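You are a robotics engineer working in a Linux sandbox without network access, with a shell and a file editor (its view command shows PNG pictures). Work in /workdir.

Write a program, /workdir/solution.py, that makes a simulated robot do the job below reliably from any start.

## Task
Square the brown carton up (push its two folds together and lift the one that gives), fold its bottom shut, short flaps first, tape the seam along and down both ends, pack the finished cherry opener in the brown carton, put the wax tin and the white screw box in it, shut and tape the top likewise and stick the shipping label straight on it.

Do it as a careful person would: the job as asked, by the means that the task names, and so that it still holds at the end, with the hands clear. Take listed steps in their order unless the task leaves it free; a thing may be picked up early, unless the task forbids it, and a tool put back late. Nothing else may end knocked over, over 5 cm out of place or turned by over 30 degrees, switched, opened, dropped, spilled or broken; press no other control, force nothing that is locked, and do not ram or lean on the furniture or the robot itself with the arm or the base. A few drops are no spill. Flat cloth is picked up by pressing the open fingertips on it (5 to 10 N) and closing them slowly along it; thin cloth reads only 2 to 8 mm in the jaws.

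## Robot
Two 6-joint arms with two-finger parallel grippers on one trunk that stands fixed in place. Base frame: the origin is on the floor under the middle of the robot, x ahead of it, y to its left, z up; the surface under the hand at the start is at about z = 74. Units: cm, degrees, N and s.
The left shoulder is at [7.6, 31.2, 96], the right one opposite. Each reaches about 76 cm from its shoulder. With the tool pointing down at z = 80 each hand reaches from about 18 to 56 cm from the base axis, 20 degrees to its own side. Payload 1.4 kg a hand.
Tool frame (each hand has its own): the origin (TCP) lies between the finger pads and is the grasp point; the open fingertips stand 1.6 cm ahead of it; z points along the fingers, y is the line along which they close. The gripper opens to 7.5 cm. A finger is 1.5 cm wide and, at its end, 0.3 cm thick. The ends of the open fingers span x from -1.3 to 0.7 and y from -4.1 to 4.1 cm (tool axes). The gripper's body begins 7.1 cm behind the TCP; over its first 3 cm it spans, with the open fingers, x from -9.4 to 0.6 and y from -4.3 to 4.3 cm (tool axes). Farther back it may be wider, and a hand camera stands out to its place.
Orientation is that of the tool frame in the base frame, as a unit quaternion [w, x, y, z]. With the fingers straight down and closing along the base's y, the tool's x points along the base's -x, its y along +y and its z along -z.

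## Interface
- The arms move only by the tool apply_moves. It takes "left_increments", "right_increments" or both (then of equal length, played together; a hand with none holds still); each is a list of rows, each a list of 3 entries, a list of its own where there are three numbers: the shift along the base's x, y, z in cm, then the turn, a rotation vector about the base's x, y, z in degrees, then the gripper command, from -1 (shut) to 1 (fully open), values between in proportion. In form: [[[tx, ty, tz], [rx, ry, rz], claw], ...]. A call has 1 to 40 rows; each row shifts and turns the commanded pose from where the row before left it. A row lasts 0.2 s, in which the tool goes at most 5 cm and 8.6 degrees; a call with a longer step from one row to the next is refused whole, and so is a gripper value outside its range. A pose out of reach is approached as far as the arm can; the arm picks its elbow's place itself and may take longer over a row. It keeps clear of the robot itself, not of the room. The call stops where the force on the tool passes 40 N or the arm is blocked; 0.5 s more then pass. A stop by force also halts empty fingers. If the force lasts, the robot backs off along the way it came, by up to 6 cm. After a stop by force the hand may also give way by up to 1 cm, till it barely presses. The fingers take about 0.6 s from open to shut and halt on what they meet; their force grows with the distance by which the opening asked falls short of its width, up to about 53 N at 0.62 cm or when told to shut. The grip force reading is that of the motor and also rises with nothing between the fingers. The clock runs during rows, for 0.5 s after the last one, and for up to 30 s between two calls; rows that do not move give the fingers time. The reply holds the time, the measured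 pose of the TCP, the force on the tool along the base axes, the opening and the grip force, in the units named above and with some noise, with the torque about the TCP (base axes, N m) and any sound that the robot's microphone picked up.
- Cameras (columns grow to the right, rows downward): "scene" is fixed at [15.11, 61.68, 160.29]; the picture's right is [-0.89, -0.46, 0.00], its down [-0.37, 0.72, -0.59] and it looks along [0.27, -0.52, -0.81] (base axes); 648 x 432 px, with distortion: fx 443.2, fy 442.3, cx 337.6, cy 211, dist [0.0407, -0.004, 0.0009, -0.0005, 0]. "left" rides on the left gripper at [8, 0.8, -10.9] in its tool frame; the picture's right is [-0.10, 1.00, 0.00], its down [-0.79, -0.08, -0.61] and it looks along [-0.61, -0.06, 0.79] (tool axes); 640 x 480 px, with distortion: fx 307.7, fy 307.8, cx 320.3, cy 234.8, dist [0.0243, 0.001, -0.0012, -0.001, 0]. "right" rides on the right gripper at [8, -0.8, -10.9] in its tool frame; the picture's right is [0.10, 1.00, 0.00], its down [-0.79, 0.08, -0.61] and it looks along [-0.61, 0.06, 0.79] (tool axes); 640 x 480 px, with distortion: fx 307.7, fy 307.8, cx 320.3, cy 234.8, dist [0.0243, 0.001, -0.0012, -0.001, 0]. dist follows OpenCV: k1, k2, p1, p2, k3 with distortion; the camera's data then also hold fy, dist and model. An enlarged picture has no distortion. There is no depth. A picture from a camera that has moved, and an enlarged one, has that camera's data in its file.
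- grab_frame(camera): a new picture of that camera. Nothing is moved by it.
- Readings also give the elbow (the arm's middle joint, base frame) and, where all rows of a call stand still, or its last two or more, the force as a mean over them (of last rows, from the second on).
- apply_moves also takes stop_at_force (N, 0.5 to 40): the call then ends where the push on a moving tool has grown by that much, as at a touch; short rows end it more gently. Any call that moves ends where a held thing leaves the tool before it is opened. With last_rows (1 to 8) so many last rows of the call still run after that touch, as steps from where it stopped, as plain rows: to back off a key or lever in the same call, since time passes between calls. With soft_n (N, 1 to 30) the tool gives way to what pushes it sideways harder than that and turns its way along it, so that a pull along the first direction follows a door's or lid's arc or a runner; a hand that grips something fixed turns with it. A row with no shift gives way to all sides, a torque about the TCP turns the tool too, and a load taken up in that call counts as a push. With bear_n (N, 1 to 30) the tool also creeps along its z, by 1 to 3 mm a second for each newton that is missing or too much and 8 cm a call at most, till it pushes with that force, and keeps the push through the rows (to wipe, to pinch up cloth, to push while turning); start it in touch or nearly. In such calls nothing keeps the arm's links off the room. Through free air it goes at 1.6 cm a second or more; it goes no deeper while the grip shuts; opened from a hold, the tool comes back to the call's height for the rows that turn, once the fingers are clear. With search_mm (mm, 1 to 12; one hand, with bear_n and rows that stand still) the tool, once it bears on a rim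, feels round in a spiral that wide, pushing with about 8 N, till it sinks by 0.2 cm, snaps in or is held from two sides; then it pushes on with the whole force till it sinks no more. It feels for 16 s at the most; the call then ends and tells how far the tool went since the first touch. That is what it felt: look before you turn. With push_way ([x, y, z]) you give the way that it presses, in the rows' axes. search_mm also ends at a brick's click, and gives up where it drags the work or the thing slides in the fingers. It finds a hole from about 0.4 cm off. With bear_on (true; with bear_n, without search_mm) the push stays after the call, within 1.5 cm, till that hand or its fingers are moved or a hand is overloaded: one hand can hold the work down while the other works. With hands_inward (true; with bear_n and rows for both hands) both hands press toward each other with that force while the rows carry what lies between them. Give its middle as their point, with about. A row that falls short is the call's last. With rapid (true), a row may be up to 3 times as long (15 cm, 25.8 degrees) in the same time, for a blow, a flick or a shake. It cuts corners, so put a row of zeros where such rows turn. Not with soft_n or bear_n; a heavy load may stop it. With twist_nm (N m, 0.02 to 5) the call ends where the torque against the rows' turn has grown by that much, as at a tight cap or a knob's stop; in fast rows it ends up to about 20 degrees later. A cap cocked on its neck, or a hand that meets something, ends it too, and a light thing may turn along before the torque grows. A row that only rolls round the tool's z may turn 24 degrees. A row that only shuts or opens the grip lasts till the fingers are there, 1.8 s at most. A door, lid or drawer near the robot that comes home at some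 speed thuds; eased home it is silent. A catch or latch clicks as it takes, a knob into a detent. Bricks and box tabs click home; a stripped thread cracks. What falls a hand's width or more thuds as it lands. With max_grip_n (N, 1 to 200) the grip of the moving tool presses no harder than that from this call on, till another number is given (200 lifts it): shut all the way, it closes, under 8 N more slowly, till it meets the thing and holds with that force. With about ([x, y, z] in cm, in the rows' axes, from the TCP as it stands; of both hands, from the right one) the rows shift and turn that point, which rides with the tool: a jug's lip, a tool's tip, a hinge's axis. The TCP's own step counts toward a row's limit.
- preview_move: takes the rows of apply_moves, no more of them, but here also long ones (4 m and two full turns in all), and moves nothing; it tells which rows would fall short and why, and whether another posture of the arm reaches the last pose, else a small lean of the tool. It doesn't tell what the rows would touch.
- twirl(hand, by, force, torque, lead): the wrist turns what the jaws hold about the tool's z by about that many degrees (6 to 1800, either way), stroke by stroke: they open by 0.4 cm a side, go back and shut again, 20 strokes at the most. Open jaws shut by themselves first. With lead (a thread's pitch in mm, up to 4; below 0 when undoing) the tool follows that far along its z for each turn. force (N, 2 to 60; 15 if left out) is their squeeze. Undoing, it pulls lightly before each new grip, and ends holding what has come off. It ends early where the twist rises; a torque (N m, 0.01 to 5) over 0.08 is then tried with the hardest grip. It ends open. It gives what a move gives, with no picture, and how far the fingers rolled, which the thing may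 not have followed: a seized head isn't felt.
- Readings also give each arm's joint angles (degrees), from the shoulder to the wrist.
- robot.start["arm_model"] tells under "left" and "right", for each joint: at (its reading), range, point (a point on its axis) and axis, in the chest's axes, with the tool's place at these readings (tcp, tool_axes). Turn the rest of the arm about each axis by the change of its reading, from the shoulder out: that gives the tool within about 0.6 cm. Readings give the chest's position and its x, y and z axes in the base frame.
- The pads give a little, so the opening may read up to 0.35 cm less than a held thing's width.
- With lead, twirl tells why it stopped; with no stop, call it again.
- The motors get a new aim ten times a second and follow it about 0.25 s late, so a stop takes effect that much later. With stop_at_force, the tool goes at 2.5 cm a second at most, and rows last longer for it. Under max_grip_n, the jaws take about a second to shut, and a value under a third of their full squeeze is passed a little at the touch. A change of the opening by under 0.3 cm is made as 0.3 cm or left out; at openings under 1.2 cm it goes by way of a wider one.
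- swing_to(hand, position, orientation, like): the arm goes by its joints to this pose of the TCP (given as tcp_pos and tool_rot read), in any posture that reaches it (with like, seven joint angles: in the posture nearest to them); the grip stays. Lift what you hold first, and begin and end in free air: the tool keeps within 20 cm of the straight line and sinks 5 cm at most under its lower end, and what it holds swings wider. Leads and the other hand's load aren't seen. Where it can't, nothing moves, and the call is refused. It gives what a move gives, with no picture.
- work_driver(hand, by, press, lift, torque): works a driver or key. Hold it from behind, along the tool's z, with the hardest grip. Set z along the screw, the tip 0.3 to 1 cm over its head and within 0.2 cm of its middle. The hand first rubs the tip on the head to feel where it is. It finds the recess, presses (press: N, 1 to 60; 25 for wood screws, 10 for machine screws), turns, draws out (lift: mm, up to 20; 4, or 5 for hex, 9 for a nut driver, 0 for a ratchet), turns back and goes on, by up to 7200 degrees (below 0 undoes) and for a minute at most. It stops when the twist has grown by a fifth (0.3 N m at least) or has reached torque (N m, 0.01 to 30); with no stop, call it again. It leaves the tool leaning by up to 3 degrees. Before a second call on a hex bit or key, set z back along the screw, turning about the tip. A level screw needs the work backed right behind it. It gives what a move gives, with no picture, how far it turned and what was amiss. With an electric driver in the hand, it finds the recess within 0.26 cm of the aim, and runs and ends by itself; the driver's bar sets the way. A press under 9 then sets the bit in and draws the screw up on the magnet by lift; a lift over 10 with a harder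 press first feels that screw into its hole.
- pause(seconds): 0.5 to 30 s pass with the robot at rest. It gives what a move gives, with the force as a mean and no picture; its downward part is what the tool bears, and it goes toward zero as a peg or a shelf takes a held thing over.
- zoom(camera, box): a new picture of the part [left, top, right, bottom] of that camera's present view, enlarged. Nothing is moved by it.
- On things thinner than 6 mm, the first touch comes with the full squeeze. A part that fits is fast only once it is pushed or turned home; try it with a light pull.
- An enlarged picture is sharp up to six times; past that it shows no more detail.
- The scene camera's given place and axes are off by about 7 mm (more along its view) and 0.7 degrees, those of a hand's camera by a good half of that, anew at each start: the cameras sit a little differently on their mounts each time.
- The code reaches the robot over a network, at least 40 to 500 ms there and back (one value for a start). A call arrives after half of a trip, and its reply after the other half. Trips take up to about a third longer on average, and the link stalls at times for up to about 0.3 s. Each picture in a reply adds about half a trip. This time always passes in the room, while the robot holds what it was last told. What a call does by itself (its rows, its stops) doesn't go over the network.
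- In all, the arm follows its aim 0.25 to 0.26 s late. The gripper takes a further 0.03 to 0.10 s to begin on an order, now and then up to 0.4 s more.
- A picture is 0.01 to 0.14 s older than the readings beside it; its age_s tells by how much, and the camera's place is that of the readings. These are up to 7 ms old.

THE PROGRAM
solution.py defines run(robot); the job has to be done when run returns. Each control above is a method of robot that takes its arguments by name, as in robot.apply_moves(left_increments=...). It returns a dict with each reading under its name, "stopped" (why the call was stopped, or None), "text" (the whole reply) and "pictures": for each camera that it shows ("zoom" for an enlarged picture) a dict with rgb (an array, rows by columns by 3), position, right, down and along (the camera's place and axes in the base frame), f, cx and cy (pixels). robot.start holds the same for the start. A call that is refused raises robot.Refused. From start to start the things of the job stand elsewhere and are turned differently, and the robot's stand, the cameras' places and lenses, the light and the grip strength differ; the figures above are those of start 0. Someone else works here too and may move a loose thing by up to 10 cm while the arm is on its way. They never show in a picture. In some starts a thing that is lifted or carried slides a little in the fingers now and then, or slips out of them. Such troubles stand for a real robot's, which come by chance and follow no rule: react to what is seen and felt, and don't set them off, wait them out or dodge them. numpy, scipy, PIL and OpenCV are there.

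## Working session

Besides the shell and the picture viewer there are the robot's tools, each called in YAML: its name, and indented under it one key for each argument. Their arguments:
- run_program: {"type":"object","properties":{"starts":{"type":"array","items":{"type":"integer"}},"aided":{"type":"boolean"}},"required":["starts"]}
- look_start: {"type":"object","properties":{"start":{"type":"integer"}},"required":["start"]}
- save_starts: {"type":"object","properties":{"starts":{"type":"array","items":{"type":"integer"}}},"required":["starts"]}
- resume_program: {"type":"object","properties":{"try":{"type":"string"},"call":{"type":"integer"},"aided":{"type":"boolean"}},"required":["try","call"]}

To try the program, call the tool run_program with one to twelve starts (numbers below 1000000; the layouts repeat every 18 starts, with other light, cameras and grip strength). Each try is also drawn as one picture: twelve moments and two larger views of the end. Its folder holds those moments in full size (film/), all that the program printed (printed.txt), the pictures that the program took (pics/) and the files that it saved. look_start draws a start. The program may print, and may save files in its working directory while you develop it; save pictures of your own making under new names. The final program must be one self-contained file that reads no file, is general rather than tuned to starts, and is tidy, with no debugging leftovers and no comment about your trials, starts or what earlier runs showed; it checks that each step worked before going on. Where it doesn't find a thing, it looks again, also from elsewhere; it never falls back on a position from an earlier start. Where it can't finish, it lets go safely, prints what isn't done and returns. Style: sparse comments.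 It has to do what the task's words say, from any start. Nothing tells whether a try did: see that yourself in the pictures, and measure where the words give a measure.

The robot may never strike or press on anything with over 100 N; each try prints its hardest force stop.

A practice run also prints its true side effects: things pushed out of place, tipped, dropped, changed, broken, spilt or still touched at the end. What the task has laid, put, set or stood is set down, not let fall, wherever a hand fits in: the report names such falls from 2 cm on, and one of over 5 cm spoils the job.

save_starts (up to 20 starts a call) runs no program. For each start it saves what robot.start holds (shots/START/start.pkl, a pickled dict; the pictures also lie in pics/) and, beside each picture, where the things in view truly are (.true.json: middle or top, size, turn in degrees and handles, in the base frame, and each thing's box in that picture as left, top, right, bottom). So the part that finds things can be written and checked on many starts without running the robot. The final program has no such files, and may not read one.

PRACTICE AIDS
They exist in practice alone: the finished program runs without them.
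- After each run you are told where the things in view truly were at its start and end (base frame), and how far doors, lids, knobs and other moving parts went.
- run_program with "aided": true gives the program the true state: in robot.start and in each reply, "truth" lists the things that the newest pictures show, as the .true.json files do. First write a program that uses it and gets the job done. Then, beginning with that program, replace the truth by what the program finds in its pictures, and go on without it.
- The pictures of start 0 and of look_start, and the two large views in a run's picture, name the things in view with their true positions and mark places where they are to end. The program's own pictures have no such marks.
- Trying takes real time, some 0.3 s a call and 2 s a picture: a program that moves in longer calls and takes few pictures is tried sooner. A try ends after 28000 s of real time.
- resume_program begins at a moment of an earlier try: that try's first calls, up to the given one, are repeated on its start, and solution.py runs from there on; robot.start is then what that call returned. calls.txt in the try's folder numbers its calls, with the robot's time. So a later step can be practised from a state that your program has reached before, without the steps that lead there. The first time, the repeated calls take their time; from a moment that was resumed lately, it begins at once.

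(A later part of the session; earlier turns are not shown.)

```bash
cd /workdir && cat src/40_things.py src/50_eyes.py; cat dev/fm.py; ls
```

```text
# ---------------------------------------------------------------- things

TABLE, TABLE_HALF = 74.0, vec(31.5, 47.3)
TABLE_TOP = block((-90, 150), (-150, 150), (0, TABLE))


def brown(red, yellow, bright):
    return ramp(red + yellow, 0.2, 0.36) * ramp(red, 0.0, 0.08) * ramp(bright, 25, 45)


def cherry(red, yellow, bright):
    return ramp(red, 0.24, 0.32) * ramp(red - 0.7 * yellow, 0, 0.06)


def green(red, yellow, bright):
    return ramp(-red, 0.03, 0.09) * ramp(yellow - red, 0.08, 0.16) * ramp(yellow, -0.08, 0)


def blue(red, yellow, bright):
    return ramp(-red - yellow, 0.25, 0.5) * ramp(-yellow, 0.05, 0.2)


def orange(red, yellow, bright):
    return ramp(yellow, 0.38, 0.5) * ramp(red, 0.16, 0.24)


def lemon(red, yellow, bright):
    return ramp(yellow - 2 * np.abs(red), 0.05, 0.25) * ramp(yellow, 0.25, 0.45)


def lemon_or_glare(red, yellow, bright):
    return np.maximum(lemon(red, yellow, bright), ramp(bright, 205, 235) * ramp(-red, -0.12, -0.06))


def white(red, yellow, bright):
    return ramp(-np.abs(red) - np.abs(yellow), -0.24, -0.14) * ramp(bright, 105, 165)


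def white_or_blue(red, yellow, bright):
    return (1 - green(red, yellow, bright)) * ramp(-red - yellow, -0.25, -0.12) * ramp(bright + 60 * np.minimum(yellow, 0), 55, 85)


def on_table(x):
    return at(x[0], x[1], TABLE) @ rz(x[2])


BOARD, FLAT = 0.36, 2
LONG, WIDE, HIGH, FLAP = 30.0, 16.4, 12.1, 8.3
LYING = WIDE / 2 + BOARD


def carton_solids(shear=90, bottom=(0, 0, 0, 0), top=(0, 0, 0, 0)):
    """The carton about its middle, front wall toward -z, bottom toward -x. Flap angles: front, left, back, right."""
    wall, solids = at(0, (WIDE * sincos(shear)[1] - LONG) / 2, -WIDE / 2), []
    for i, (length, bend) in enumerate(((LONG, 180 - shear), (WIDE, shear)) * 2):
        half = HIGH / 2 - BOARD * (i % 2)
        solids.append(block((-HIGH / 2, HIGH / 2), (-0.1, length + 0.1), (-BOARD, 0), wall))
        for end, angles in ((-1, bottom), (1, top)):
            solids.append(block((0, end * FLAP), (0.15, length - 0.15), (-BOARD / 2, BOARD / 2),
                                wall @ at(end * half, 0, -BOARD / 2) @ ry(-end * angles[i])))
        wall = wall @ at(y=length) @ rx(bend)
    return solids


# The gun lying on its side plate: the roller stands on the origin, the handle points toward -x.
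GUN_RISE, HANDLE_Y, GUN_MIDDLE = 2.9, 3.45, vec(-14.1, 5.1, 0)
HANDLE = prism([(HANDLE_Y + y, GUN_RISE + z) for s in (1, -1) for y, z in s * vec([1.1, 0.7, -0.7, -1.1], [1.45, 1.85, 1.85, 1.45])],
               -29.4, -16.8, rz(90) @ rx(90))
ROLL, HUB, ROLLER = drum(-10.6, 5.95, 5.4, 0.5, 5.3), drum(-10.6, 5.95, 3.4, 5.3, 5.4), drum(0, 0, 1.2, 0.5, 5.3, 10)
CREST = prism([p[:2] for p in ROLL.corners[:20] if p[1] > 7.5], 0.5, 5.3)  # what the plate leaves in sight of the roll
LEADER = prism([(-6.3, 9.1), (-6.4, 9), (-1.1, -0.5), (-1, -0.4)], 0.5, 5.3)
# A dropped gun may point either way, and rest on its plate, its roller, its open side or its roll.
GUN_LAYS = [at(-23.1, HANDLE_Y, rise) @ rz(spin) @ ry(-pitch) @ rx(roll) @ at(23.1, -HANDLE_Y, -GUN_RISE)
            for roll, pitch, rise in ((0, 0, GUN_RISE), (90, 7, 1.9), (180, 0, 2.7), (270, 21, 3.3)) for spin in (0, 180)]

OPENER_SIDE = np.array([(-13.9, 3), (-13, 5.5), (-11, 6.6), (-8, 7.25), (-5, 7), (-2, 6.3), (1, 5.1), (3.5, 3.9),
                        (5.3, 2.55), (10, 2.45), (11.5, 3.3), (13, 3.1), (13.8, 2)])
OPENER = [prism(np.vstack([part, part[::-1] * (1, -1)]), 0, 1.9) for part in (OPENER_SIDE[:9], OPENER_SIDE[8:10], OPENER_SIDE[9:])]
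BRACKET = block((-6, -1), (-6.6, 6.6), (0, 4.1))
TIN_HIGH = 2.2
TIN, BOX = drum(0, 0, 2.5, 0, TIN_HIGH), block((-2.75, 2.75), (-2, 2), (0, 2))
LABEL_RISE = 7.5
LABEL = block((-5.7, 5.7), (-3.8, 3.8), (LABEL_RISE, LABEL_RISE + 0.02))

# looks: solids by colour; mark: what is searched for first, and at which height; bulk: what the arms keep off.
Kind = namedtuple("Kind", "looks mark yaws bulk")
KINDS = {
    "table": Kind({green: [block(*np.outer(TABLE_HALF, (-1, 1)), (-0.02, 0))]}, None, [0],
                  [block((-150, 60), (-90, -47.3), (-60, 150)), block((32, 60), (-90, 90), (-60, 150)),
                   block((-14, 60), (47.3, 120), (-60, 16.5)), block((12, 60), (49, 120), (0, 34))]),
    "leaflet": Kind({white: [block((0, 0.3), (-21, 21), (0, 29.7), ry(27))]}, (white, [block((0, 2.5), (-21, 21), (0, 1))], 0),
                    np.arange(-24, 25, 3), [block((0, 12), (-21, 21), (0, 29.7), ry(27))]),
    "gun": Kind({blue: [HANDLE, HUB], orange: [ROLL]}, (blue, [HANDLE, HUB], 4.8), np.arange(0, 360, 5),
                [HANDLE, block((-6, 1.2), (-1.2, 4), (0, 5.8))]
                + [block((-5, 5), (-2.7, 2.7), (0, 5.4), at(-10.6, 5.95) @ rz(angle)) for angle in (0, 60, 120)]),
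    "opener": Kind({brown: OPENER}, None, np.arange(0, 360, 6), OPENER + [BRACKET]),
    "tin": Kind({lemon: [TIN]}, None, [0], [TIN]),
    "label": Kind({white: [LABEL]}, None, np.arange(-60, 61, 6), [LABEL]),
    "box": Kind({white_or_blue: [BOX]}, (white_or_blue, [BOX], 1), np.arange(0, 180, 15), [BOX]),
}
FEEDER = block((-3.3, 8.5), (-6, 6), (0, LABEL_RISE))


def looks(name, pose):
    parts = KINDS[name].looks
    if name == "gun" and pose[2, 2] < 0.9:
        parts = {blue: [HANDLE], orange: [CREST if pose[2, 2] < -0.7 else ROLL]}
    return {colour: placed(pose, solids) for colour, solids in parts.items()}


# ---------------------------------------------------------------- looking

# Varied postures of the right arm that face the table; the left arm takes their mirror images.
SURVEY = np.array([(7, 2, 116, 60, 11, -50), (66, -11, 153, -4, -43, -75), (50, 32, 79, 60, -9, 6),
                   (64, 25, 88, 78, -21, 99), (-4, -20, 152, 37, 56, 46), (0, -38, 116, 79, 31, 26)])
UNSEEN = [block((0, 100), (-60, 60), (0, 84)), block((48, 100), (-36, 31), (0, 101)), block((27, 100), (35, 90), (0, 95)),
          block((52, 100), (38, 90), (0, 108)), block((-90, 100), (-90, -42.5), (0, 200))]


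class Eyes(Motion):
    """Finds things with the hand cameras."""

    def __init__(self, robot):
        super().__init__(robot)
        for arm in self.arms:
            arm.camera = inv(arm.pose) @ View(robot.start["pictures"][arm.name]).pose
            arm.cast = np.zeros(2)
        self.place = {}

    def snap(self, arm):
        time.sleep(0.25)  # pictures are older than the readings, so let the arm come to rest
        view = View(self.robot.grab_frame(camera=arm.name)["pictures"][arm.name], arm.cast)
        other = self.other(arm)
        view.arm, view.raw, view.opening, view.other = arm, arm.raw, arm.opening, (other.raw, other.opening)
        self.orient(view)
        return view

    def orient(self, view, show_load=False):
        """Place a view's camera and hide what the robot covers in it."""
        arm, other = view.arm, self.other(view.arm)
        hand = arm.tool(view.raw + arm.offset)
        view.pose = hand @ arm.camera
        raw, opening = view.other
        centres, radii = other.balls(raw + other.offset, opening)
        covers = np.arange(BARE_ARM if show_load else len(radii))
        if show_load and other.load:
            covers = covers[norm(centres[covers] - pos(view.pose), axis=1) < norm(pos(other.pose - view.pose)) + 2]
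        view.hidden = view.rim | view.paint(placed(hand, hand_solids(view.opening)) + [PLATFORM], 4)
        view.hidden |= view.paint_balls(centres[covers], radii[covers])

    def find_fingertips(self, arm, views):
        """Set the camera's colour cast by the grey gripper, and its place by the two open fingertips."""
        arm.cast += np.median([[tone[420:, 250:390].mean() for tone in view.tones()[:2]] for view in views], 0)
        light = np.log(np.sort([view.rgb.max(2) for view in views], 0)[-3:].mean(0) + 6)
        wedge = cv2.fillConvexPoly(np.zeros((31, 31)), np.array([(14, 13), (17, 13), (21, 30), (2, 30)]), 1)
        view, tips, rays = views[0], vec(0.35, [-4, 4], 1.6), []
        view.pose = arm.camera
        for tip, side in zip(view.project(tips), (1, -1)):
            near = tip + vec(*grid(np.arange(-60, 61), np.arange(-50, 51)))
            score = sample(cv2.filter2D(light, -1, (cv2.blur(wedge, (5, 5)) - wedge)[:, ::side]), near)
            rays.append(view.ray(np.average(near, 0, ramp(score / score.max(), 0.9, 1))))
        depths = np.linalg.lstsq(vec(-rays[0], rays[1]), tips[1] - tips[0], rcond=None)[0]
        arm.camera = at(*(tips - rays * depths[:, None]).mean(0) - pos(arm.camera)) @ arm.camera

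    def calibrate(self, views):
        """Find the flat carton, and with it how each arm and camera truly stands."""
        for arm in self.arms:
            self.find_fingertips(arm, [view for view in views if view.arm is arm])
        for view in views:
            self.orient(view)
        flat, cameras = carton_solids(FLAT), [arm.camera for arm in self.arms]

        def model(x):
            for arm, camera, own in zip(self.arms, cameras, x[3:].reshape(2, -1)):
                arm.offset, arm.base, arm.camera = own[:6].copy(), at(*own[6:9]), turn(own[9:]) @ camera
            for view in views:
                view.pose = view.arm.tool(view.raw + view.arm.offset) @ view.arm.camera
            return {brown: placed(on_table(x) @ at(z=LYING), flat)}

        place = search(views, brown, flat, TABLE, (5, 90), (-60, 50), np.arange(-44, 45, 4), count=1, cell=1.0)[0]
        spread = np.r_[4, 4, 5, np.tile([2] * 6 + [0.5] * 6, 2)]
        x, match = fit(views, model, np.r_[place, np.zeros(24)], spread, (48, 36, 24, 14, 8, 5, 4))
        if match < 0.6:
            raise Trouble("the flat carton was not found")
        for view in views:
            self.orient(view)
        return x[:3]

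    def viewpoint(self, arm, points, span=(22, 34), way=EZ, cone=40, skip=()):
        """A hand pose whose camera sees some points, above the fingers, from about a given direction."""
        count, draw, points = 3000, self.random, np.atleast_2d(points)
        target = points.mean(0)
        out = unit(unit(way) + unit(draw.randn(count, 3)) * sincos(cone)[0] * draw.rand(count, 1) ** 0.4)
        eyes = target + out * draw.uniform(*span, (count, 1))
        facing = rz(np.degrees(np.arctan2(out[:, 1], out[:, 0]))) @ ry(180 + np.degrees(np.arccos(out[:, 2])))
        cameras = at(*eyes.T) @ facing @ rz(draw.uniform(0, 360, count)) @ rx(-19 if len(points) == 1 else -12)
        poses = cameras @ inv(arm.camera)
        rating = self.rate(arm, poses, room=4)
        sight = target + (eyes - target)[:, None] * np.linspace(0.2, 1, 12)[:, None]
        for solid in [PLATFORM] + [s for name, solids in self.room.items() if name not in skip for s in solids]:
            rating[distance(sight, solid).min(1) < 1.5] *= 0.3
        x, y, z = apply(inv(cameras), points).T
        framed = ((np.abs(x) < 0.95 * z) & (np.abs(y + 0.23 * z) < 0.47 * z)).mean(0)
        merit = rating + 2 * out @ unit(way) + 4 * framed - norm(arm.solve(poses)[0] - arm.q, axis=1) / 400
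        if rating.max() < 0.15:
            raise Trouble(f"the {arm.name} camera cannot be brought there")
        return poses[np.argmax(merit - 9 * (rating < 0.15))]

    def look(self, arm, target, *where, **how):
        self.travel(arm, self.viewpoint(arm, target, *where, **how))
        arm.idle = not arm.load
        return self.snap(arm)

    def note(self, name, pose):
        self.place[name] = pose
        self.room[name] = placed(pose, KINDS[name].bulk)

    def middle(self, name):
        return apply(self.place.get(name, self.place["table"]), corners(KINDS[name].bulk).mean(0))

    def against_table(self, view):
        """A view without the walls, the floor and the leaflet, which are all pale."""
        view, top = copy(view), looks("table", self.place["table"])[green]
        view.hidden = view.hidden | ~view.paint(top) | view.paint(self.room.get("leaflet", []))
        return view

    def locate(self, name, views, middle, reach, least=0.5):
        """Note where a thing lies within a region of the table; False if the views do not show it there."""
        kind, known, lost = KINDS[name], self.place.get(name), name in self.place and name not in self.room
        colour, solids = next(iter(kind.looks.items()))
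        colour, solids, height = kind.mark or (colour, solids, corners(solids)[:, 2].max())
        lays, under = rz([0, 60, 120] if name == "box" else [0]), [name, "top", "table", "feeder", "unseen"]
        spreads = [(2, 2, 0, 0, 0, 10 if len(kind.yaws) > 1 else 0.5)]
        if name == "gun" and known is not None and (lost or known[2, 2] < 0.9999):  # it fell, perhaps across something
            solids, lays, under, spreads = [HANDLE], GUN_LAYS, [name, "top", "opener", "tin"], spreads + [(2, 2, 3, 8, 8, 10)]
        taken = [solid for other, parts in self.room.items() if other not in under for solid in parts]
        plain = [self.against_table(view) for view in views] if name in ("label", "box") else views
        places = search(plain, colour, solids, TABLE + height, *vec(middle[:2] - reach, middle[:2] + reach), kind.yaws, taken)
        guesses, best = [on_table(place) @ lay for place in places for lay in lays], 0
        if name in self.room:
            guesses = [known] + [guess for guess in guesses if name != "gun" or norm(rotvec(guess @ inv(known))) < 70]
        for doubt, spread in zip((0, 0.04), spreads):
            for guess in guesses:
                centre = apply(guess, corners(kind.bulk).mean(0))

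                def pose(x):
                    return at(*centre + x[:3]) @ turn(x[3:]) @ at(*-centre) @ guess

                x, match = fit(views, lambda x: looks(name, pose(x)), np.zeros(6), spread, (18, 12, 8, 5, 4))
                in_sight = np.any([view.sees(apply(pose(x), corners(kind.bulk))) for view in views], 0).mean()
                match = match * (ramp(in_sight, 0.2, 0.55) if lost else 1) - doubt
                merit = match + 0.3 * in_sight + 0.07 * (guess is known)
                if match > least and merit > best + 0.03:
                    best = merit
                    self.note(name, pose(x))
        return best > 0

    def find(self, name, arm):
        """Look at a thing's last place, then ever farther round."""
        last, views = self.middle(name), []
        spots = pos(self.place["table"]) + vec(*grid([-14, 16], [-34, 0, 34]), 2)
        for k, target in enumerate([last] * 2 + sorted(spots, key=lambda p: norm(p - last))):
            eye = arm if abs(target[1]) < 15 else self.arms[int(target[1] < 0)]
            with suppress(Trouble):
                views.append(self.look(eye, target, (22, 34) if k == 0 else (32, 48), EZ - 0.2 * k % 0.6 * EX, 50, (name, "feeder")))
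                if (k or name in self.room) and self.locate(name, views[-2:], target, 30):
                    return self.place[name]
        raise Trouble(f"the {name} was not found")

    def find_table(self, views):
        """Things cover most of the table, so start from how far its colour extends."""
        points = vec(*np.meshgrid(np.arange(5, 100, 0.5), np.arange(-70, 70, 0.5)), TABLE)
        share, count = shown(views, green, points)
        (_, right), (far, left) = np.percentile(points[share * count > 1.5, :2], (0.5, 99.5), axis=0)
        place, match = fit(views, lambda x: {green: placed(on_table(x), KINDS["table"].looks[green])},
                           (far - TABLE_HALF[0], (left + right) / 2, 0), (4, 2, 2), (30, 18, 12, 8, 5))
        if match < 0.15:
            raise Trouble("the table's edges were not found")
        self.note("table", on_table(place))

    def survey(self):
        self.room, views = {"unseen": UNSEEN, "top": [TABLE_TOP]}, []
        for arm in self.arms:
            self.rest(arm)
        for arm in self.arms:
            for q in SURVEY * vec(-arm.side, 1, 1, 1, -arm.side, -arm.side):
                self.travel(arm, arm.tool(q))
                views.append(self.snap(arm))
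            for x in (36, 64):
                views.append(self.look(arm, vec(x, 35 * arm.side - 4, TABLE), (36, 50), cone=50, skip=("unseen",)))
            self.rest(arm)
        carton = self.calibrate(views)
        self.room["carton"] = placed(on_table(carton) @ at(z=LYING), carton_solids(FLAT))
        self.find_table(views)
        found = {name: self.locate(name, views, pos(self.place["table"]), TABLE_HALF + 1, 0.45) for name in list(KINDS)[1:]}
        if found["leaflet"]:
            del self.room["unseen"]
        for name in found:
            if not found[name]:
                self.find(name, self.left)
        self.room.pop("unseen", None)
        self.room["feeder"] = placed(self.place["label"], [FEEDER])
        return carton


"""fm.py run start items...: film frames (f3), or pictures by call number (197)"""
exec(open('/workdir/dev/lib.py').read())
d=rundir(*sys.argv[1:3]); F=sorted(glob.glob(d+'/film/*')); P={c:p['file'] for c,n,r in records(d)[1:] for p in r['pictures'].values()}
fs=[F[int(a[1:])] if a[0]=='f' else P[min(P,key=lambda c:abs(c-int(a)))] for a in sys.argv[3:]]
mont([cv2.imread(f)[...,::-1] for f in fs],min(len(fs),2 if len(fs)==4 else 3),int(os.environ.get('W',480 if len(fs)<3 else 400)))
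dev
old
pics
runs
shots
solution.py
src
start0
```

```bash
cd /workdir && cat dev/lib.py; cat dev/tx.py; ls runs | tail -12; cat src/75_tape.py
```

```text
import glob,pickle,json,sys,time,os
for _f in sorted(glob.glob(os.environ.get('SRC','/workdir/src')+'/[0-9]*.py')): exec(compile(open(_f).read(),_f,'exec'))
time.sleep=lambda t: None
np.set_printoptions(precision=2,suppress=True,linewidth=200)
def load(f):
    c=json.load(open(f[:-4]+'.json')); c['rgb']=cv2.imread(f)[...,::-1]; return c
def draw(v,solids,im=None,col=(255,0,255)):
    im=v.rgb.copy() if im is None else im
    cs,_=cv2.findContours(v.paint(solids).astype(np.uint8),cv2.RETR_LIST,cv2.CHAIN_APPROX_NONE); cv2.drawContours(im,cs,-1,col,1); return im
def mont(ims,cols=3,w=640,f='/workdir/dev/m.png',h=None):
    ims=[cv2.resize(i,(w,h or w*3//4),interpolation=cv2.INTER_AREA) for i in ims]
    while len(ims)%cols: ims.append(ims[0]*0)
    cv2.imwrite(f,np.vstack([np.hstack(ims[i:i+cols]) for i in range(0,len(ims),cols)])[...,::-1])
def layout(k):
    T={}
    for s in (k,k+18):
        for f in glob.glob(f'/workdir/shots/{s}/pics/*.true.json'):
            for t in json.load(open(f))['things']: T.setdefault(t['name'],t)
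    if os.path.exists(f'/workdir/dev/truth{k}.json'):
        for n,t in json.load(open(f'/workdir/dev/truth{k}.json')).items(): T.setdefault(n,t)
    return T
def hooks():
    for f in ('hooks.py','probes.py'):
        if os.path.exists('/workdir/dev/'+f): exec(compile(open('/workdir/dev/'+f).read(),f,'exec'),globals())
def records(d):
    R=[]; f=open(d+'/rec.pkl','rb')
    while True:
        try: c,n,r=pickle.load(f)
        except Exception: break
        if n=='sent': R[-1][2]['sent']=r
        else: R.append((c,n,r))
    files=sorted(glob.glob(d+'/pics/*.png'),key=lambda f:int(os.path.basename(f).split('_')[0])); P=[p for c,n,r in R[1:] for p in r['pictures'].values()]
    for p,f in zip(P,files[len(files)-len(P):]): p['file']=f
    return R
class Replay:
    Refused=KeyError
    def __init__(s,d,call=0): R=records(d); s.start=R[0][2]; s.R=[r for r in R[1:] if r[0]>call]; s.last=s.start
    def apply_moves(s,**k):
        if not s.R: raise SystemExit
        if s.R[0][1] in('apply_moves','pause','swing_to'): s.last=s.R.pop(0)[2]; return s.last
        return dict(s.last,stopped=None)
    pause=swing_to=apply_moves
    def grab_frame(s,camera,**k):
        while s.R and s.R[0][1] in('apply_moves','pause','swing_to'): DEV.job.take(dict(s.apply_moves(),stopped=None))
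        if not s.R: raise SystemExit
        c,n,r=s.R.pop(0); DEV.calls=c-1
        return dict(r,pictures={n:dict(p,rgb=cv2.imread(p['file'])[...,::-1]) for n,p in r['pictures'].items()})
def rundir(r,s): return f'/workdir/runs/{int(r):03d}_start{s}'
def restore(r,s,k):
    k,c,data=pickle.load(open(rundir(r,s)+f'/step{int(k):02d}.pkl','rb')); DEV.offline=True; DEV.calls=c; DEV.truth={}
    for cc,n,rep in records(rundir(r,s)):
        if cc<=c and rep.get('pictures'): DEV.truth.update({t['name']:dict(t,call=cc) for t in rep.get('truth') or []})
    DEV.job=thaw(data,Proxy(Replay(rundir(r,s),c))); return DEV.job
hooks()
def crop(v,solids,pad=1.25,out=400,over=None):
    uv=v.project(corners(solids)); c=(uv.min(0)+uv.max(0))/2; k=min(8,out/((uv.max(0)-uv.min(0))*(1,4/3)).max()/pad)
    import copy; w=copy.copy(v); o=vec(out/2,out*3/8)-c*k
    w.rgb=cv2.warpAffine(v.rgb,np.array([[k,0,o[0]],[0,k,o[1]]]),(out,out*3//4)); w.f=v.f*k; w.mid=v.mid*k+o; w.rim=w.rgb[...,0]>0; im=None
    for s,col in zip([solids] if over is None else over,[(255,0,255),(0,255,0),(255,0,0),(0,255,255)]*9): im=draw(w,s,im,col)
    return w.rgb if im is None else im
def visible(v,solids): return (sample(v.hidden,v.project(corners(solids)),1.)==0).mean()
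def cal(s): return thaw(open(f'/tmp/cal{s}.pkl','rb').read(),None)
STARTS=(0,1,2,3,4,5,7,10,11,13,15,16)
def gather(r,s,k,upto=9999):
    """replay a step and keep every view, with copies of the job's state at that time"""
    import copy
    global say
    j=restore(r,s,k); V={}; old=Job.snap; keep=say; say=lambda *a: None
    def snap(s,a):
        v=old(s,a); V[DEV.calls]=v; v.place=dict(s.place); v.state=None if s.state is None else s.state.copy(); v.turns=s.turns; v.loads=[(a.pose,a.load) for a in s.arms]; v.truth=dict(DEV.truth)
        if DEV.calls>=upto: raise SystemExit
        return v
    Job.snap=snap
    try: j.work(k)
    except SystemExit: pass
    Job.snap=old; say=keep; return j,V
def rectify(v,T,xs,ys,k=20,step=2):
    X,Y=np.meshgrid(np.arange(*xs,1/k),np.arange(ys[1],ys[0],-1/k)); im=sample(v.rgb,v.project(apply(T,vec(X,Y,0)))).astype(np.uint8).copy()
    for x in range(xs[0],xs[1],step):
        for y in range(ys[0],ys[1],step): cv2.circle(im,((x-xs[0])*k,(ys[1]-y)*k),2 if x%10==0 and y%10==0 else 1,(255,255,0) if x*y==0 else (255,0,0),-1)
    return im
def show(im): cv2.imwrite('/workdir/dev/m.png',im[...,::-1])
def view_at(j,r,s,call):
    """the view taken at a call, with the job's arms set as they stood"""
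    for c,n,rep in records(rundir(r,s)):
        if c>call: break
        if rep.get('pictures') and rep.get('truth'): DEV.truth.update({t['name']:dict(t,call=c) for t in rep['truth']})
        if 'sent' in rep:
            for a,S in zip(j.arms,rep['sent']): a.sent=None if rep['stopped'] else S; a.read(rep); a.relax()
        last=rep
    DEV.calls=call
    if not last.get('pictures'): return
    n,p=next(iter(last['pictures'].items()))
    class R:
        def grab_frame(s,camera): return dict(pictures={n:dict(p,rgb=cv2.imread(p['file'])[...,::-1])})
    keep=j.robot; j.robot=R(); v=Eyes.snap(j,getattr(j,n)); j.robot=keep; return v
def shots(r,s,a=0,b=9999): return [(c,next(iter(rep['pictures']))[0]) for c,n,rep in records(rundir(r,s))[1:] if a<=c<=b and rep['pictures'] and 'scene' not in rep['pictures']]
"""tx.py run start from to: replies"""
exec(open('/workdir/dev/lib.py').read())
np.set_printoptions(precision=1)
r,s,a,b=sys.argv[1:5]
for c,n,rep in records(rundir(r,s)):
    if int(a)<=c<=int(b) and n!='grab_frame':
        print(c,n[:5],f"t{rep['t']:.0f}",*[f"{h[0]} {np.array(rep[h+'_tcp_pos'])} q {ints(rep[h+'_joint angles'])} lag {ints(joints(k,S)[0]-joints(k,at(*rep[h+'_tcp_pos'])@turn(np.degrees(Rotation.from_quat(np.roll(rep[h+'_tool_rot'],-1)).as_rotvec())))[0])} F {ints(rep[h+'_force'])} o{rep[h+'_opening']} g{rep[h+'_grip_force']:.0f} |" for h,k,S in zip(('left','right'),(1,-1),rep.get('sent',[HERE]*2)) if len(sys.argv)<6 or h[0]==sys.argv[5]],rep['stopped'] or '',rep.get('heard',''))
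102_start197
103_start186
104_start186
105_start186
106_start198
106_start199
106_start201
106_start204
106_start206
106_start207
106_start212
106_start214


# ---------------------------------------------------------------- taping

def handle_grips(x, side, tilt=0, spin=0):
    return at(x, HANDLE_Y, GUN_RISE) @ rx(side) @ ry(tilt) @ rz(spin)


def within_reach(side, poses):
    q, spare = joints(side, poses)
    return (np.minimum(q - JOINT_LOW, JOINT_HIGH - q).min(-1) > 14) & (spare > 2)


def room_between(left, right):
    """The gap between the two hands as they hold the handle by these grips and open; none if their wrists cannot do it."""
    (left, right), wide, shut = np.broadcast_arrays(left, right), hand_balls(6), hand_balls(2.2)
    gap = np.min([ball_gap(apply(left, one[:, :3]), one[:, 3], apply(right, other[:, :3]), other[:, 3])
                  for one, other in ((wide, shut), (shut, wide), (shut, shut))], 0)
    heading, dip, roll = grid(np.arange(-120, 31, 25), np.arange(40, 166, 25), np.arange(0, 360, 30))
    hands = at(27, 0, 112) @ rz(heading) @ ry(dip) @ rz(roll)
    across = (inv(left) @ right)[gap > 0.5]
    gap[gap > 0.5] *= np.any([within_reach(-1, hand @ across) for hand in hands[within_reach(1, hands)]], 0)
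    return gap


@cache
def passing_grips():
    """Grips for handing the gun over; and for each hand, how many passes lead from them to a usual one."""
    grips, hand = handle_grips(*grid((-18.8, -22.5, -26.6), np.arange(0, 360, 90), (0, 40, 90), (0, 180))), hand_balls(6)
    grips = grips[ball_gap(apply(grips, hand[:, :3]), hand[:, 3], ROLL_BALLS[:, :3], ROLL_BALLS[:, 3]) > 1]
    grips = np.array([*GUN_GRIPS.values(), *grips[(grips[:, 0, 2] < 0.9) | (grips[:, 0, 3] < -26)]])
    fits, passes = room_between(grips[:, None], grips) > 1.1, np.full((2, len(grips)), 9)
    passes[[1, 0, 1], [0, 1, 2]] = 0
    for _ in range(3):
        passes = np.minimum(passes, np.where([fits, fits.T], passes[::-1, None] + 1, 9).min(2))
    return grips, passes


# The gun goes from the table to the right hand, to the left hand, and the other way round to the right hand again.
ON_TABLE, LIFTED, FOR_LEFT, FOR_RIGHT, AWRY = range(5)
GUN_GRIPS = {LIFTED: at(z=-0.6) @ handle_grips(-22, 180, 0, 180), FOR_LEFT: handle_grips(-26.6, 0), FOR_RIGHT: handle_grips(-18.8, 180)}

# Stations of one strip, up an end wall and along the seam: outward from the middle, and upward from the hinges.
STRIP = np.vstack([vec(LONG / 2 + BOARD, [-5.3, -3.1, -0.9]), vec([11.6, 8.9, 6.2, 3.5, 0.8, -2], BOARD / 2)])
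ON_WALL, HELD_BY_TAPE = 3, 6
ROLLER_RADIUS, ROLLER_FORCE = 1.2, 5.5
HANGING = ry(90) @ at(z=-GUN_RISE)


class Tape(Hands):
    """Tapes a seam in two overlapping strips: each hand does its own end, while the other holds the flaps down."""

    def __init__(self, robot):
        super().__init__(robot)
        self.gun_home, self.gun_in_use, self.bare = HERE, False, {}

    @property
    def gun_stage(self):
        for stage, arm in zip(GUN_GRIPS, (self.right, self.left, self.right)):
            if arm.load and norm(pos(arm.load.pose @ GUN_GRIPS[stage])) < 3 and norm(rotvec(arm.load.pose @ GUN_GRIPS[stage])) < 45:
                return stage
        return AWRY if self.left.load or self.right.load else ON_TABLE

    @staticmethod
    def lifting_grips():
        """Grips from above, leaning as far as the roll lets the fingers, and what each costs."""
        ahead, up, tilt = grid((0, 0.5, 1, 1.5, 2), (0, 0.5, 1, 1.4), np.arange(0, 25, 3))
        grips, hand = at(ahead, 0, up) @ GUN_GRIPS[LIFTED] @ ry(tilt), hand_balls(4.8)
        clear = (distance(apply(grips, hand[:, :3]), ROLL) - hand[:, 3]).min(1) > 0
        return grips[clear], (np.abs(ahead - 0.5) / 20 + up / 3 + tilt / 60)[clear]

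    def next_grips(self, giver, grips):
        """The grips that the other hand may take the gun by, and what each costs after each of the giver's."""
        others, passes = passing_grips()
        return others, passes[int(giver is self.left)] + 6 * np.maximum(1.1 - room_between(*(grips[..., None, :, :], others)[::giver.side]), 0)

    def lift_gun(self):
        """With the right hand in the usual way if that can be done, else with either hand in a way that lets it pass the gun on."""
        x, side, askew, tilt, spin = grid((-21, -22.5, -24), np.arange(0, 360, 90), (0, -12, 12), np.arange(-30, 41, 10), (0, 180))
        odd, cost = handle_grips(x, side + askew, tilt, spin) @ at(z=-0.3), 2.5 + np.abs(askew) / 30 + np.abs(tilt) / 80 - (x + 22.5) / 8

        def merit(option):
            arm, grips, cost, width = option
            return (self.rate_grips(arm, "gun", self.place["gun"] @ grips, width) - cost).max()

        options = [(self.right, *self.lifting_grips(), 4.8)]
        if merit(options[0]) < -2:
            options += [(arm, odd, cost + self.next_grips(arm, odd)[1].min(1) / 2, 5.8) for arm in self.arms]
        arm, *how = max(options, key=merit)
        self.pick(arm, "gun", *how)

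    def gun_places(self):
        """Where the gun may be put back, and what each place costs."""
        x, y, spin = grid((0, 1, 2), (-1, 0, 1, 3), (0, -12, 12))
        return at(x, y) @ self.gun_home @ at(*GUN_MIDDLE) @ rz(spin) @ at(*-GUN_MIDDLE), norm(vec(x, y, spin / 5), axis=1) / 5

    def grip_for(self, stage):
        """The grip for a stage; the right hand's first one must let it lay the gun back."""
        if stage != LIFTED:
            return GUN_GRIPS[stage]
        (grips, cost), (places, far) = self.lifting_grips(), self.gun_places()
        return grips[np.argmax((self.rate_grips(self.right, "gun", places @ grips[:, None], 4.8) - far).max(1) - cost)]

    def bring_gun(self, stage):
        for _ in range(9):
            if self.gun_stage == stage:
                return
            giver, then = self.left if self.left.load else self.right, self.gun_stage + np.sign(stage - self.gun_stage)
            if self.gun_stage == ON_TABLE:
                self.lift_gun()
            elif self.gun_stage == AWRY:
                grips, cost = self.next_grips(giver, inv(giver.load.pose))
                self.hand_over(giver, self.meeting_places((18, -10, 104, 0, -15, 0), (36, 10, 124, 360, 90, 360)), grips[cost < cost.min() + 0.5])
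            elif then == ON_TABLE:
                self.put(giver, *self.gun_places())
            else:
                self.hand_over(giver, self.meeting_places((14, 0, 110, -8, -15, 90), (30, 6, 124, 24, 95, 90)), [self.grip_for(then)])
        raise Trouble("the tape gun could not be brought into the right grip")

    def meeting_places(self, low, high):
        x, y, z, swing, pitch, roll = self.random.uniform(low, high, (4000, 6)).T
        return at(x, y, z) @ rz(swing) @ ry(pitch) @ rx(roll) @ inv(handle_grips(-23, 0))

    def hold(self, arm, name, grip):
        if name == "gun" and not self.gun_in_use:
            self.gun_home, self.gun_in_use = self.place[name] if self.gun_astray() else self.gun_home, True
        super().hold(arm, name, grip)

    def gun_astray(self):
        moved = inv(self.gun_home) @ self.place["gun"]
        return norm(apply(moved, GUN_MIDDLE) - GUN_MIDDLE) > 4.3 or norm(rotvec(moved)) > 24

    def see_tape(self):
        """Note which stations of the two strips are no more orange than the card beside them."""
        ends = [self.look(arm, apply(self.mouth, vec([-7, 7, 0, 0], arm.side * vec(15, 15, 15, -3), [0, 0, -7, 0])), (24, 36),
                          vec(-0.1, arm.side, 0.9), 25, ("carton",)) for arm in self.arms]
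        views = self.see_carton(LONG_FLAPS, glances=ends)
        for arm, end in zip(self.arms, ends):
            points = apply(self.mouth, vec(np.c_[[-1, 1, -5, 5]], arm.side * STRIP[:, 0], np.maximum(STRIP[:, 1], -4.8)))
            votes = 0
            for view in views:
                tone, seen = shown([view], lambda red, yellow, bright: red + yellow, points)
                seen[:, :ON_WALL] *= view is end
                votes += (seen[:2] * seen[2:] * np.clip(tone[:2] - tone[2:] - 0.12, -0.12, 0.3)).sum(0)
            self.bare[arm.name] = (votes < 0) | (self.state[LONG_FLAPS].min() < 75)

    def make_room_to_tape(self):
        spots = np.c_[self.state[:3], grid(np.arange(31, 43), np.arange(-4, 7, 2), (0, 5))]
        moved = on_table(spots) @ inv(on_table(self.state))
        merit = np.minimum(self.gap(apply(moved, edge_points(self.room["carton"]))) / 2, self.footing(spots.T) / 1.5).clip(max=1)
        for arm, stage in zip(self.arms, (FOR_LEFT, FOR_RIGHT)):
            way = self.gun_poses(arm, 0, *STRIP.T, np.arange(len(STRIP)) < ON_WALL, 1) @ GUN_GRIPS[stage]
            way = np.concatenate([way, at(z=11) @ way[-1:], at(z=-3) @ way[::3]])
            merit = np.minimum(merit, self.rate(arm, moved[:, None] @ way, skip=("arms", "carton")).min(1))
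        for k in np.argsort(norm(spots.T - (*WORK_SPOT, 0), axis=1) / 50 - merit):
            if merit[0] > min(merit[k] - 0.2, 0.6):
                return
            if self.plan_carry(self.state[:3], spots[:, k], self.turns)[0] > 0.2:
                return self.carry(spots[:, k], self.turns)

    def tape_seam(self):
        if self.gun_stage == ON_TABLE:
            if "gun" not in self.room:
                self.find("gun", self.right)
            self.see_tape()
            self.make_room_to_tape()
        for arm, stage in zip(self.arms, (FOR_LEFT, FOR_RIGHT)):
            if self.bare[arm.name][:-1].any():
                self.bring_gun(stage)
                self.lay_strip(arm)
        self.lay_gun_back()
        self.see_tape()
        if any(bare[:-1].any() for bare in self.bare.values()):
            raise Trouble("the seam is not taped all along")

    def lay_gun_back(self):
        if self.gun_in_use and self.gun_astray():
            self.bring_gun(FOR_LEFT)
        self.bring_gun(ON_TABLE)
        self.find("gun", self.right)
        self.gun_in_use = self.gun_in_use and self.gun_astray()

    def tidy_gun(self):
        if self.gun_in_use and self.gun_stage == ON_TABLE:
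            self.find("gun", self.right)
        if self.gun_in_use:
            self.lay_gun_back()
        if self.gun_in_use:
            raise Trouble("the tape gun is not back in its place")

    def gun_poses(self, arm, aside, out, up, on_wall, gap):
        """The gun with its roller over points of the carton; on_wall is 1 on the end wall and 0 on top."""
        spots = vec(aside, out, up) + vec(0, on_wall, np.logical_not(on_wall)) * (vec(gap) + ROLLER_RADIUS)
        tilt = np.where(on_wall, -4, 10 - 3 * np.asarray(gap))
        return self.mouth @ at(spots[..., 0]) @ rz(90 - 90 * arm.side) @ at(0, *spots.T[1:]) @ rx(tilt) @ HANGING

    def roller_way(self, arm, aside, out, up, on_wall, gap=0, force=0, drag=0):
        push = along(self.mouth, -vec(0, arm.side * np.maximum(on_wall, drag), np.logical_not(on_wall)) * vec(force))
        return arm.way(self.gun_poses(arm, aside, out, up, on_wall, gap) @ inv(arm.load.pose), push, apply(arm.load.pose, GUN_RISE * EZ))

    def holder_poses(self, arm, out, up):
        return self.mouth @ at(0, arm.side * np.asarray(out), up) @ lean(arm, 90, 38)

    def rips(self, *ways):
        """Follow ways with the roller; whether tape was heard to come off the roll."""
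        self.heard = ""
        for way in ways:
            self.move(way, step=0.7)
        return "rip" in self.heard

    def lay_strip(self, arm):
        holder, bare = self.other(arm), self.bare[arm.name]
        self.travel(arm, self.gun_poses(arm, 0, 18, 4, 1, 0) @ inv(arm.load.pose))
        self.see_carton(LONG_FLAPS)
        roll = corners(placed(arm.pose @ arm.load.pose, [ROLL]))
        self.see_load(arm, [self.look(holder, roll, (22, 36), vec(x * arm.side, holder.side, 0.3), 20, ("carton",)) for x in (0.15, 0.7)])
        self.travel(holder, self.holder_poses(holder, 4, 8), 6.2)
        self.settle(holder)
        self.move(holder.way(self.holder_poses(holder, 4, [4, 2, 0.3]), np.outer([1, 8, 16], -EZ)), step=0.8)

        aside = 0
        self.move(self.roller_way(arm, aside, STRIP[0, 0], [3, STRIP[0, 1]], 1, 1.5))
        self.settle(arm)
        for k, station in enumerate(STRIP):
            on_wall = int(k < ON_WALL)
            first = station if k == 0 else vec(14, station[1]) if k == ON_WALL else STRIP[k - 1]
            if k == ON_WALL:
                self.move(self.roller_way(arm, aside, [STRIP[0, 0]] * 2 + [14], [-0.5, 2.4, 0], [1, 1, 0], [0, 0.2, 1.2]), step=0.7)
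                self.settle(arm)
            if k == HELD_BY_TAPE:
                self.move(holder.way(self.holder_poses(holder, [4, 19], [4, 5])))
                self.note_carton(FLAPS, 90)
            land = [self.roller_way(arm, aside, *first, on_wall, 0, [0, ROLLER_FORCE])] * (k in (0, ON_WALL))
            if not self.rips(*land, self.roller_way(arm, aside, *station, on_wall, 0, ROLLER_FORCE, 0.1)) and bare[k]:
                aside = self.seek_seam(arm, aside, first, station, on_wall)
            bare[k] = False
        self.bare[holder.name][-2:] = False
        self.move(self.roller_way(arm, aside, *STRIP[-1], 0, [0, 11]), step=1.2)
        holder.idle = True

    def seek_seam(self, arm, aside, first, last, on_wall):
        """Roll a stretch again, farther and farther to each side, till the tape takes."""
        stretch = np.array([last, last, first, first, first, last]).T
        for offset in aside + vec(1, -1, 2, -2) * (-1 if aside > 0 else 1):
            if self.rips(self.roller_way(arm, offset, *stretch, on_wall, vec(0, 1, 1, 0, 0, 0), vec(0, 0, 0, 0, 1, 1) * (ROLLER_FORCE + 1))):
                return offset
        return aside
```

```bash
cd /workdir && for s in 201 206 214; do echo == $s; grep -n -i -E "step 13|label" runs/106_start$s/printed.txt | cut -c1-260 | tail -14; done; dev/py dev/tx.py 106 201 666 680 r;  dev/py dev/tx.py 106 214 684 714 r
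```

```text
== 201
129:#799 !! the label was not seen in the hand see_load<lay_label<stick_label
131:#808 label False m0.14
132:#812 locate label False
133:#814 locate label False
134:#816 locate label False
135:#818 locate label 46 -33 -5
136:#826 !! the label was not seen in the hand see_load<lay_label<stick_label
138:#835 label False m0.18
139:#839 locate label False
140:#841 locate label False
141:#843 locate label False
142:#845 locate label 43 -28 -5
143:#855 !! the label was not seen in the hand see_load<lay_label<stick_label
144:Stopped: the label was not seen in the hand. Not done: stick the label on; put the tape gun back.
== 206
103:== 13 stick the label on #666 t1496 cpu64
105:#672 locate label 61 -35 -3
107:#676 !! stopped in row 1 (right hand): the force on the tool passed its limit at 40 N (the readings are from after the stop); the commanded pose is now the measured one move<grip<grasp<take_label<stick_label
109:#686 locate label 61 -35 -3
111:#718 label True m0.84
== 214
131:#800 locate label False
132:#802 locate label False
133:#804 locate label False
134:#804 !! the label was not found find<take_label<stick_label
136:#813 label False m0.24
137:#817 locate label False
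138:#819 locate label False
139:#821 locate label False
140:#823 locate label False
141:#825 locate label False
142:#827 locate label False
143:#829 locate label False
144:#829 !! the label was not found find<take_label<stick_label
145:Stopped: the label was not found. Not done: stick the label on; put the tape gun back.
666 apply t1543 r [ 31.4 -14.8 103.8] q 39 -7 0 100 65 94 -39 lag 0 0 -1 1 0 0 F -1 -1 -2 o4.68 g0 |  
668 apply t1546 r [ 51.8 -41.2  97.8] q -2 30 0 74 62 110 -95 lag 0 1 -1 1 -1 1 F -7 1 -2 o4.68 g0 |  
670 apply t1554 r [ 47.5 -50.   84.3] q -29 27 0 140 -45 96 93 lag 0 1 1 -1 0 0 F 2 0 1 o2.99 g0 |  
671 apply t1555 r [ 47.1 -49.9  83.6] q -29 28 0 141 -46 96 94 lag 0 0 0 0 0 0 F 0 0 1 o2.99 g0 |  
672 apply t1556 r [ 50.3 -47.5  83.4] q -23 30 0 137 -44 101 97 lag 0 0 0 1 0 0 F 1 0 -2 o2.99 g0 |  
673 apply t1557 r [ 50.4 -47.5  83.3] q -23 30 0 136 -42 101 98 lag 0 0 0 0 0 0 F 0 0 -4 o2.99 g0 |  
674 apply t1558 r [ 50.7 -47.5  83.8] q -23 30 0 136 -42 101 98 lag 0 0 0 0 0 0 F 2 -2 -3 o2.99 g0 |  
675 apply t1559 r [ 50.7 -47.6  83.8] q -23 30 0 136 -43 101 97 lag 0 0 0 0 0 1 F -2 0 0 o0.77 g50 |  
676 apply t1561 r [ 50.9 -47.6  84. ] q -23 30 0 135 -43 102 96 lag 0 0 0 1 0 0 F 0 0 0 o2.77 g0 |  
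677 swing t1562 r [ 50.9 -47.6  84. ] q -23 30 0 135 -43 102 96 lag 0 0 0 1 0 0 F 0 -1 0 o2.77 g0 |  
678 apply t1564 r [ 51.  -47.7  87.9] q -23 22 0 134 -34 102 96 lag 0 -1 0 0 0 0 F -1 1 -1 o2.77 g0 |  
679 swing t1564 r [ 51.  -47.7  87.9] q -23 22 0 134 -34 102 96 lag 0 0 0 0 0 0 F 0 0 0 o2.77 g0 |  
680 apply t1566 r [ 51.  -47.7  87.9] q -23 22 0 134 -34 102 96 lag 0 0 0 0 0 0 F 0 0 -1 o2.77 g0 |  
684 apply t1564 r [ 65.2 -30.5  93.4] q 11 49 0 63 35 119 -99 lag 0 -1 2 0 0 0 F 4 2 1 o4.68 g0 |  
686 apply t1572 r [ 63.3 -37.6  84.2] q -10 42 0 109 -31 98 90 lag -1 -1 2 -1 0 0 F 1 0 2 o2.98 g0 |  
687 apply t1573 r [ 62.8 -37.7  83.8] q -10 42 0 110 -31 98 90 lag -1 -1 2 -1 0 0 F 2 0 -2 o2.98 g0 |  
688 apply t1574 r [ 62.7 -37.9  83.7] q -10 42 0 110 -31 98 90 lag -1 -1 2 -2 0 0 F 1 0 -1 o2.98 g0 |  
689 apply t1575 r [ 62.7 -37.9  84. ] q -10 42 0 111 -32 98 90 lag -1 -1 2 -1 0 0 F 1 0 -2 o2.98 g0 |  
690 apply t1577 r [ 65.4 -37.   84.7] q -8 44 0 102 -24 99 91 lag 0 1 0 -3 0 0 F -20 0 10 o2.98 g1 |  
691 apply t1578 r [ 65.3 -37.4  85. ] q -9 44 0 102 -24 99 92 lag 0 -1 2 -1 0 0 F 3 -1 0 o5.0 g0 |  
692 swing t1579 r [ 65.3 -37.3  84.9] q -9 44 0 102 -24 99 91 lag 0 -1 1 -1 0 0 F 0 0 -1 o5.0 g0 |  
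693 apply t1580 r [ 61.7 -36.8  86.7] q -9 36 0 113 -27 99 92 lag -1 -1 1 -1 1 0 F 5 0 -2 o5.0 g0 |  
694 swing t1582 r [ 61.2 -37.1  86.7] q -9 35 0 114 -28 99 91 lag 0 0 0 -1 0 0 F 2 0 1 o5.0 g0 |  
695 apply t1583 r [ 61.2 -37.1  86.8] q -9 35 0 115 -28 99 91 lag 0 0 0 0 0 0 F 1 0 -1 o5.0 g0 |  
697 apply t1586 r [ 33.1 -16.8  96.9] q -8 0 0 144 14 22 92 lag 0 0 0 -1 0 0 F 3 -2 -1 o5.0 g0 |  
699 apply t1590 r [ 64.8 -32.5  98.9] q -6 46 0 47 56 94 99 lag 0 1 -1 1 0 0 F -9 1 -3 o5.0 g0 |  
701 apply t1594 r [ 62.8 -37.8  84.8] q -10 41 0 111 -31 98 90 lag 0 1 0 0 0 0 F 1 0 2 o2.98 g0 |  
702 apply t1595 r [ 62.5 -38.   84. ] q -10 42 0 111 -32 97 90 lag 0 1 0 0 0 0 F -1 0 -1 o2.98 g0 |  
703 apply t1597 r [ 66.  -36.5  83.9] q -8 46 0 101 -26 100 91 lag 0 1 -1 0 0 0 F -3 0 2 o2.98 g0 |  
704 apply t1598 r [ 66.3 -36.3  83.8] q -8 47 0 100 -26 100 91 lag 0 1 -1 0 0 0 F 2 0 -1 o2.98 g0 |  
705 apply t1598 r [ 66.3 -36.3  83.9] q -8 47 0 100 -26 100 91 lag 0 0 -1 0 0 0 F -2 0 -1 o2.98 g0 |  
706 apply t1599 r [ 66.3 -36.3  83.8] q -7 47 0 100 -25 100 91 lag 0 0 0 -1 0 0 F -1 -1 0 o2.98 g0 |  
707 apply t1600 r [ 66.7 -36.4  85.8] q -8 45 0 101 -27 99 91 lag 0 2 -1 1 0 1 F 2 -1 0 o0.02 g58 | stopped in row 1 (right hand): the force on the tool passed its limit at 40 N (the readings are from after the stop); the commanded pose is now the measured one 
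708 apply t1602 r [ 67.1 -36.3  86.3] q -8 46 0 100 -28 99 91 lag 0 0 0 1 0 0 F -1 0 1 o2.02 g0 |  
709 swing t1603 r [ 67.4 -36.4  86.8] q -7 46 0 100 -28 99 91 lag 0 0 1 1 0 0 F -3 -1 2 o2.25 g27 |  
710 swing t1605 r [ 67.8 -36.3  87.4] q -7 46 0 99 -29 99 92 lag 0 0 0 1 0 0 F -3 0 2 o2.31 g35 |  
711 apply t1606 r [ 67.9 -36.2  87.6] q -7 46 0 99 -29 99 92 lag 0 0 0 1 0 0 F 0 0 1 o2.29 g35 |  
713 apply t1609 r [ 50.6 -22.7  93.2] q -6 15 0 123 -1 61 97 lag 2 -26 19 21 31 5 F -1 0 -1 o1.99 g0 | stopped in row 7 (right hand): the held thing left the tool; the commanded pose is now the measured one 
714 apply t1610 r [ 50.6 -22.7  93.2] q -6 15 0 123 -1 61 97 lag 0 0 0 0 0 0 F 0 0 0 o3.99 g0 |  
```

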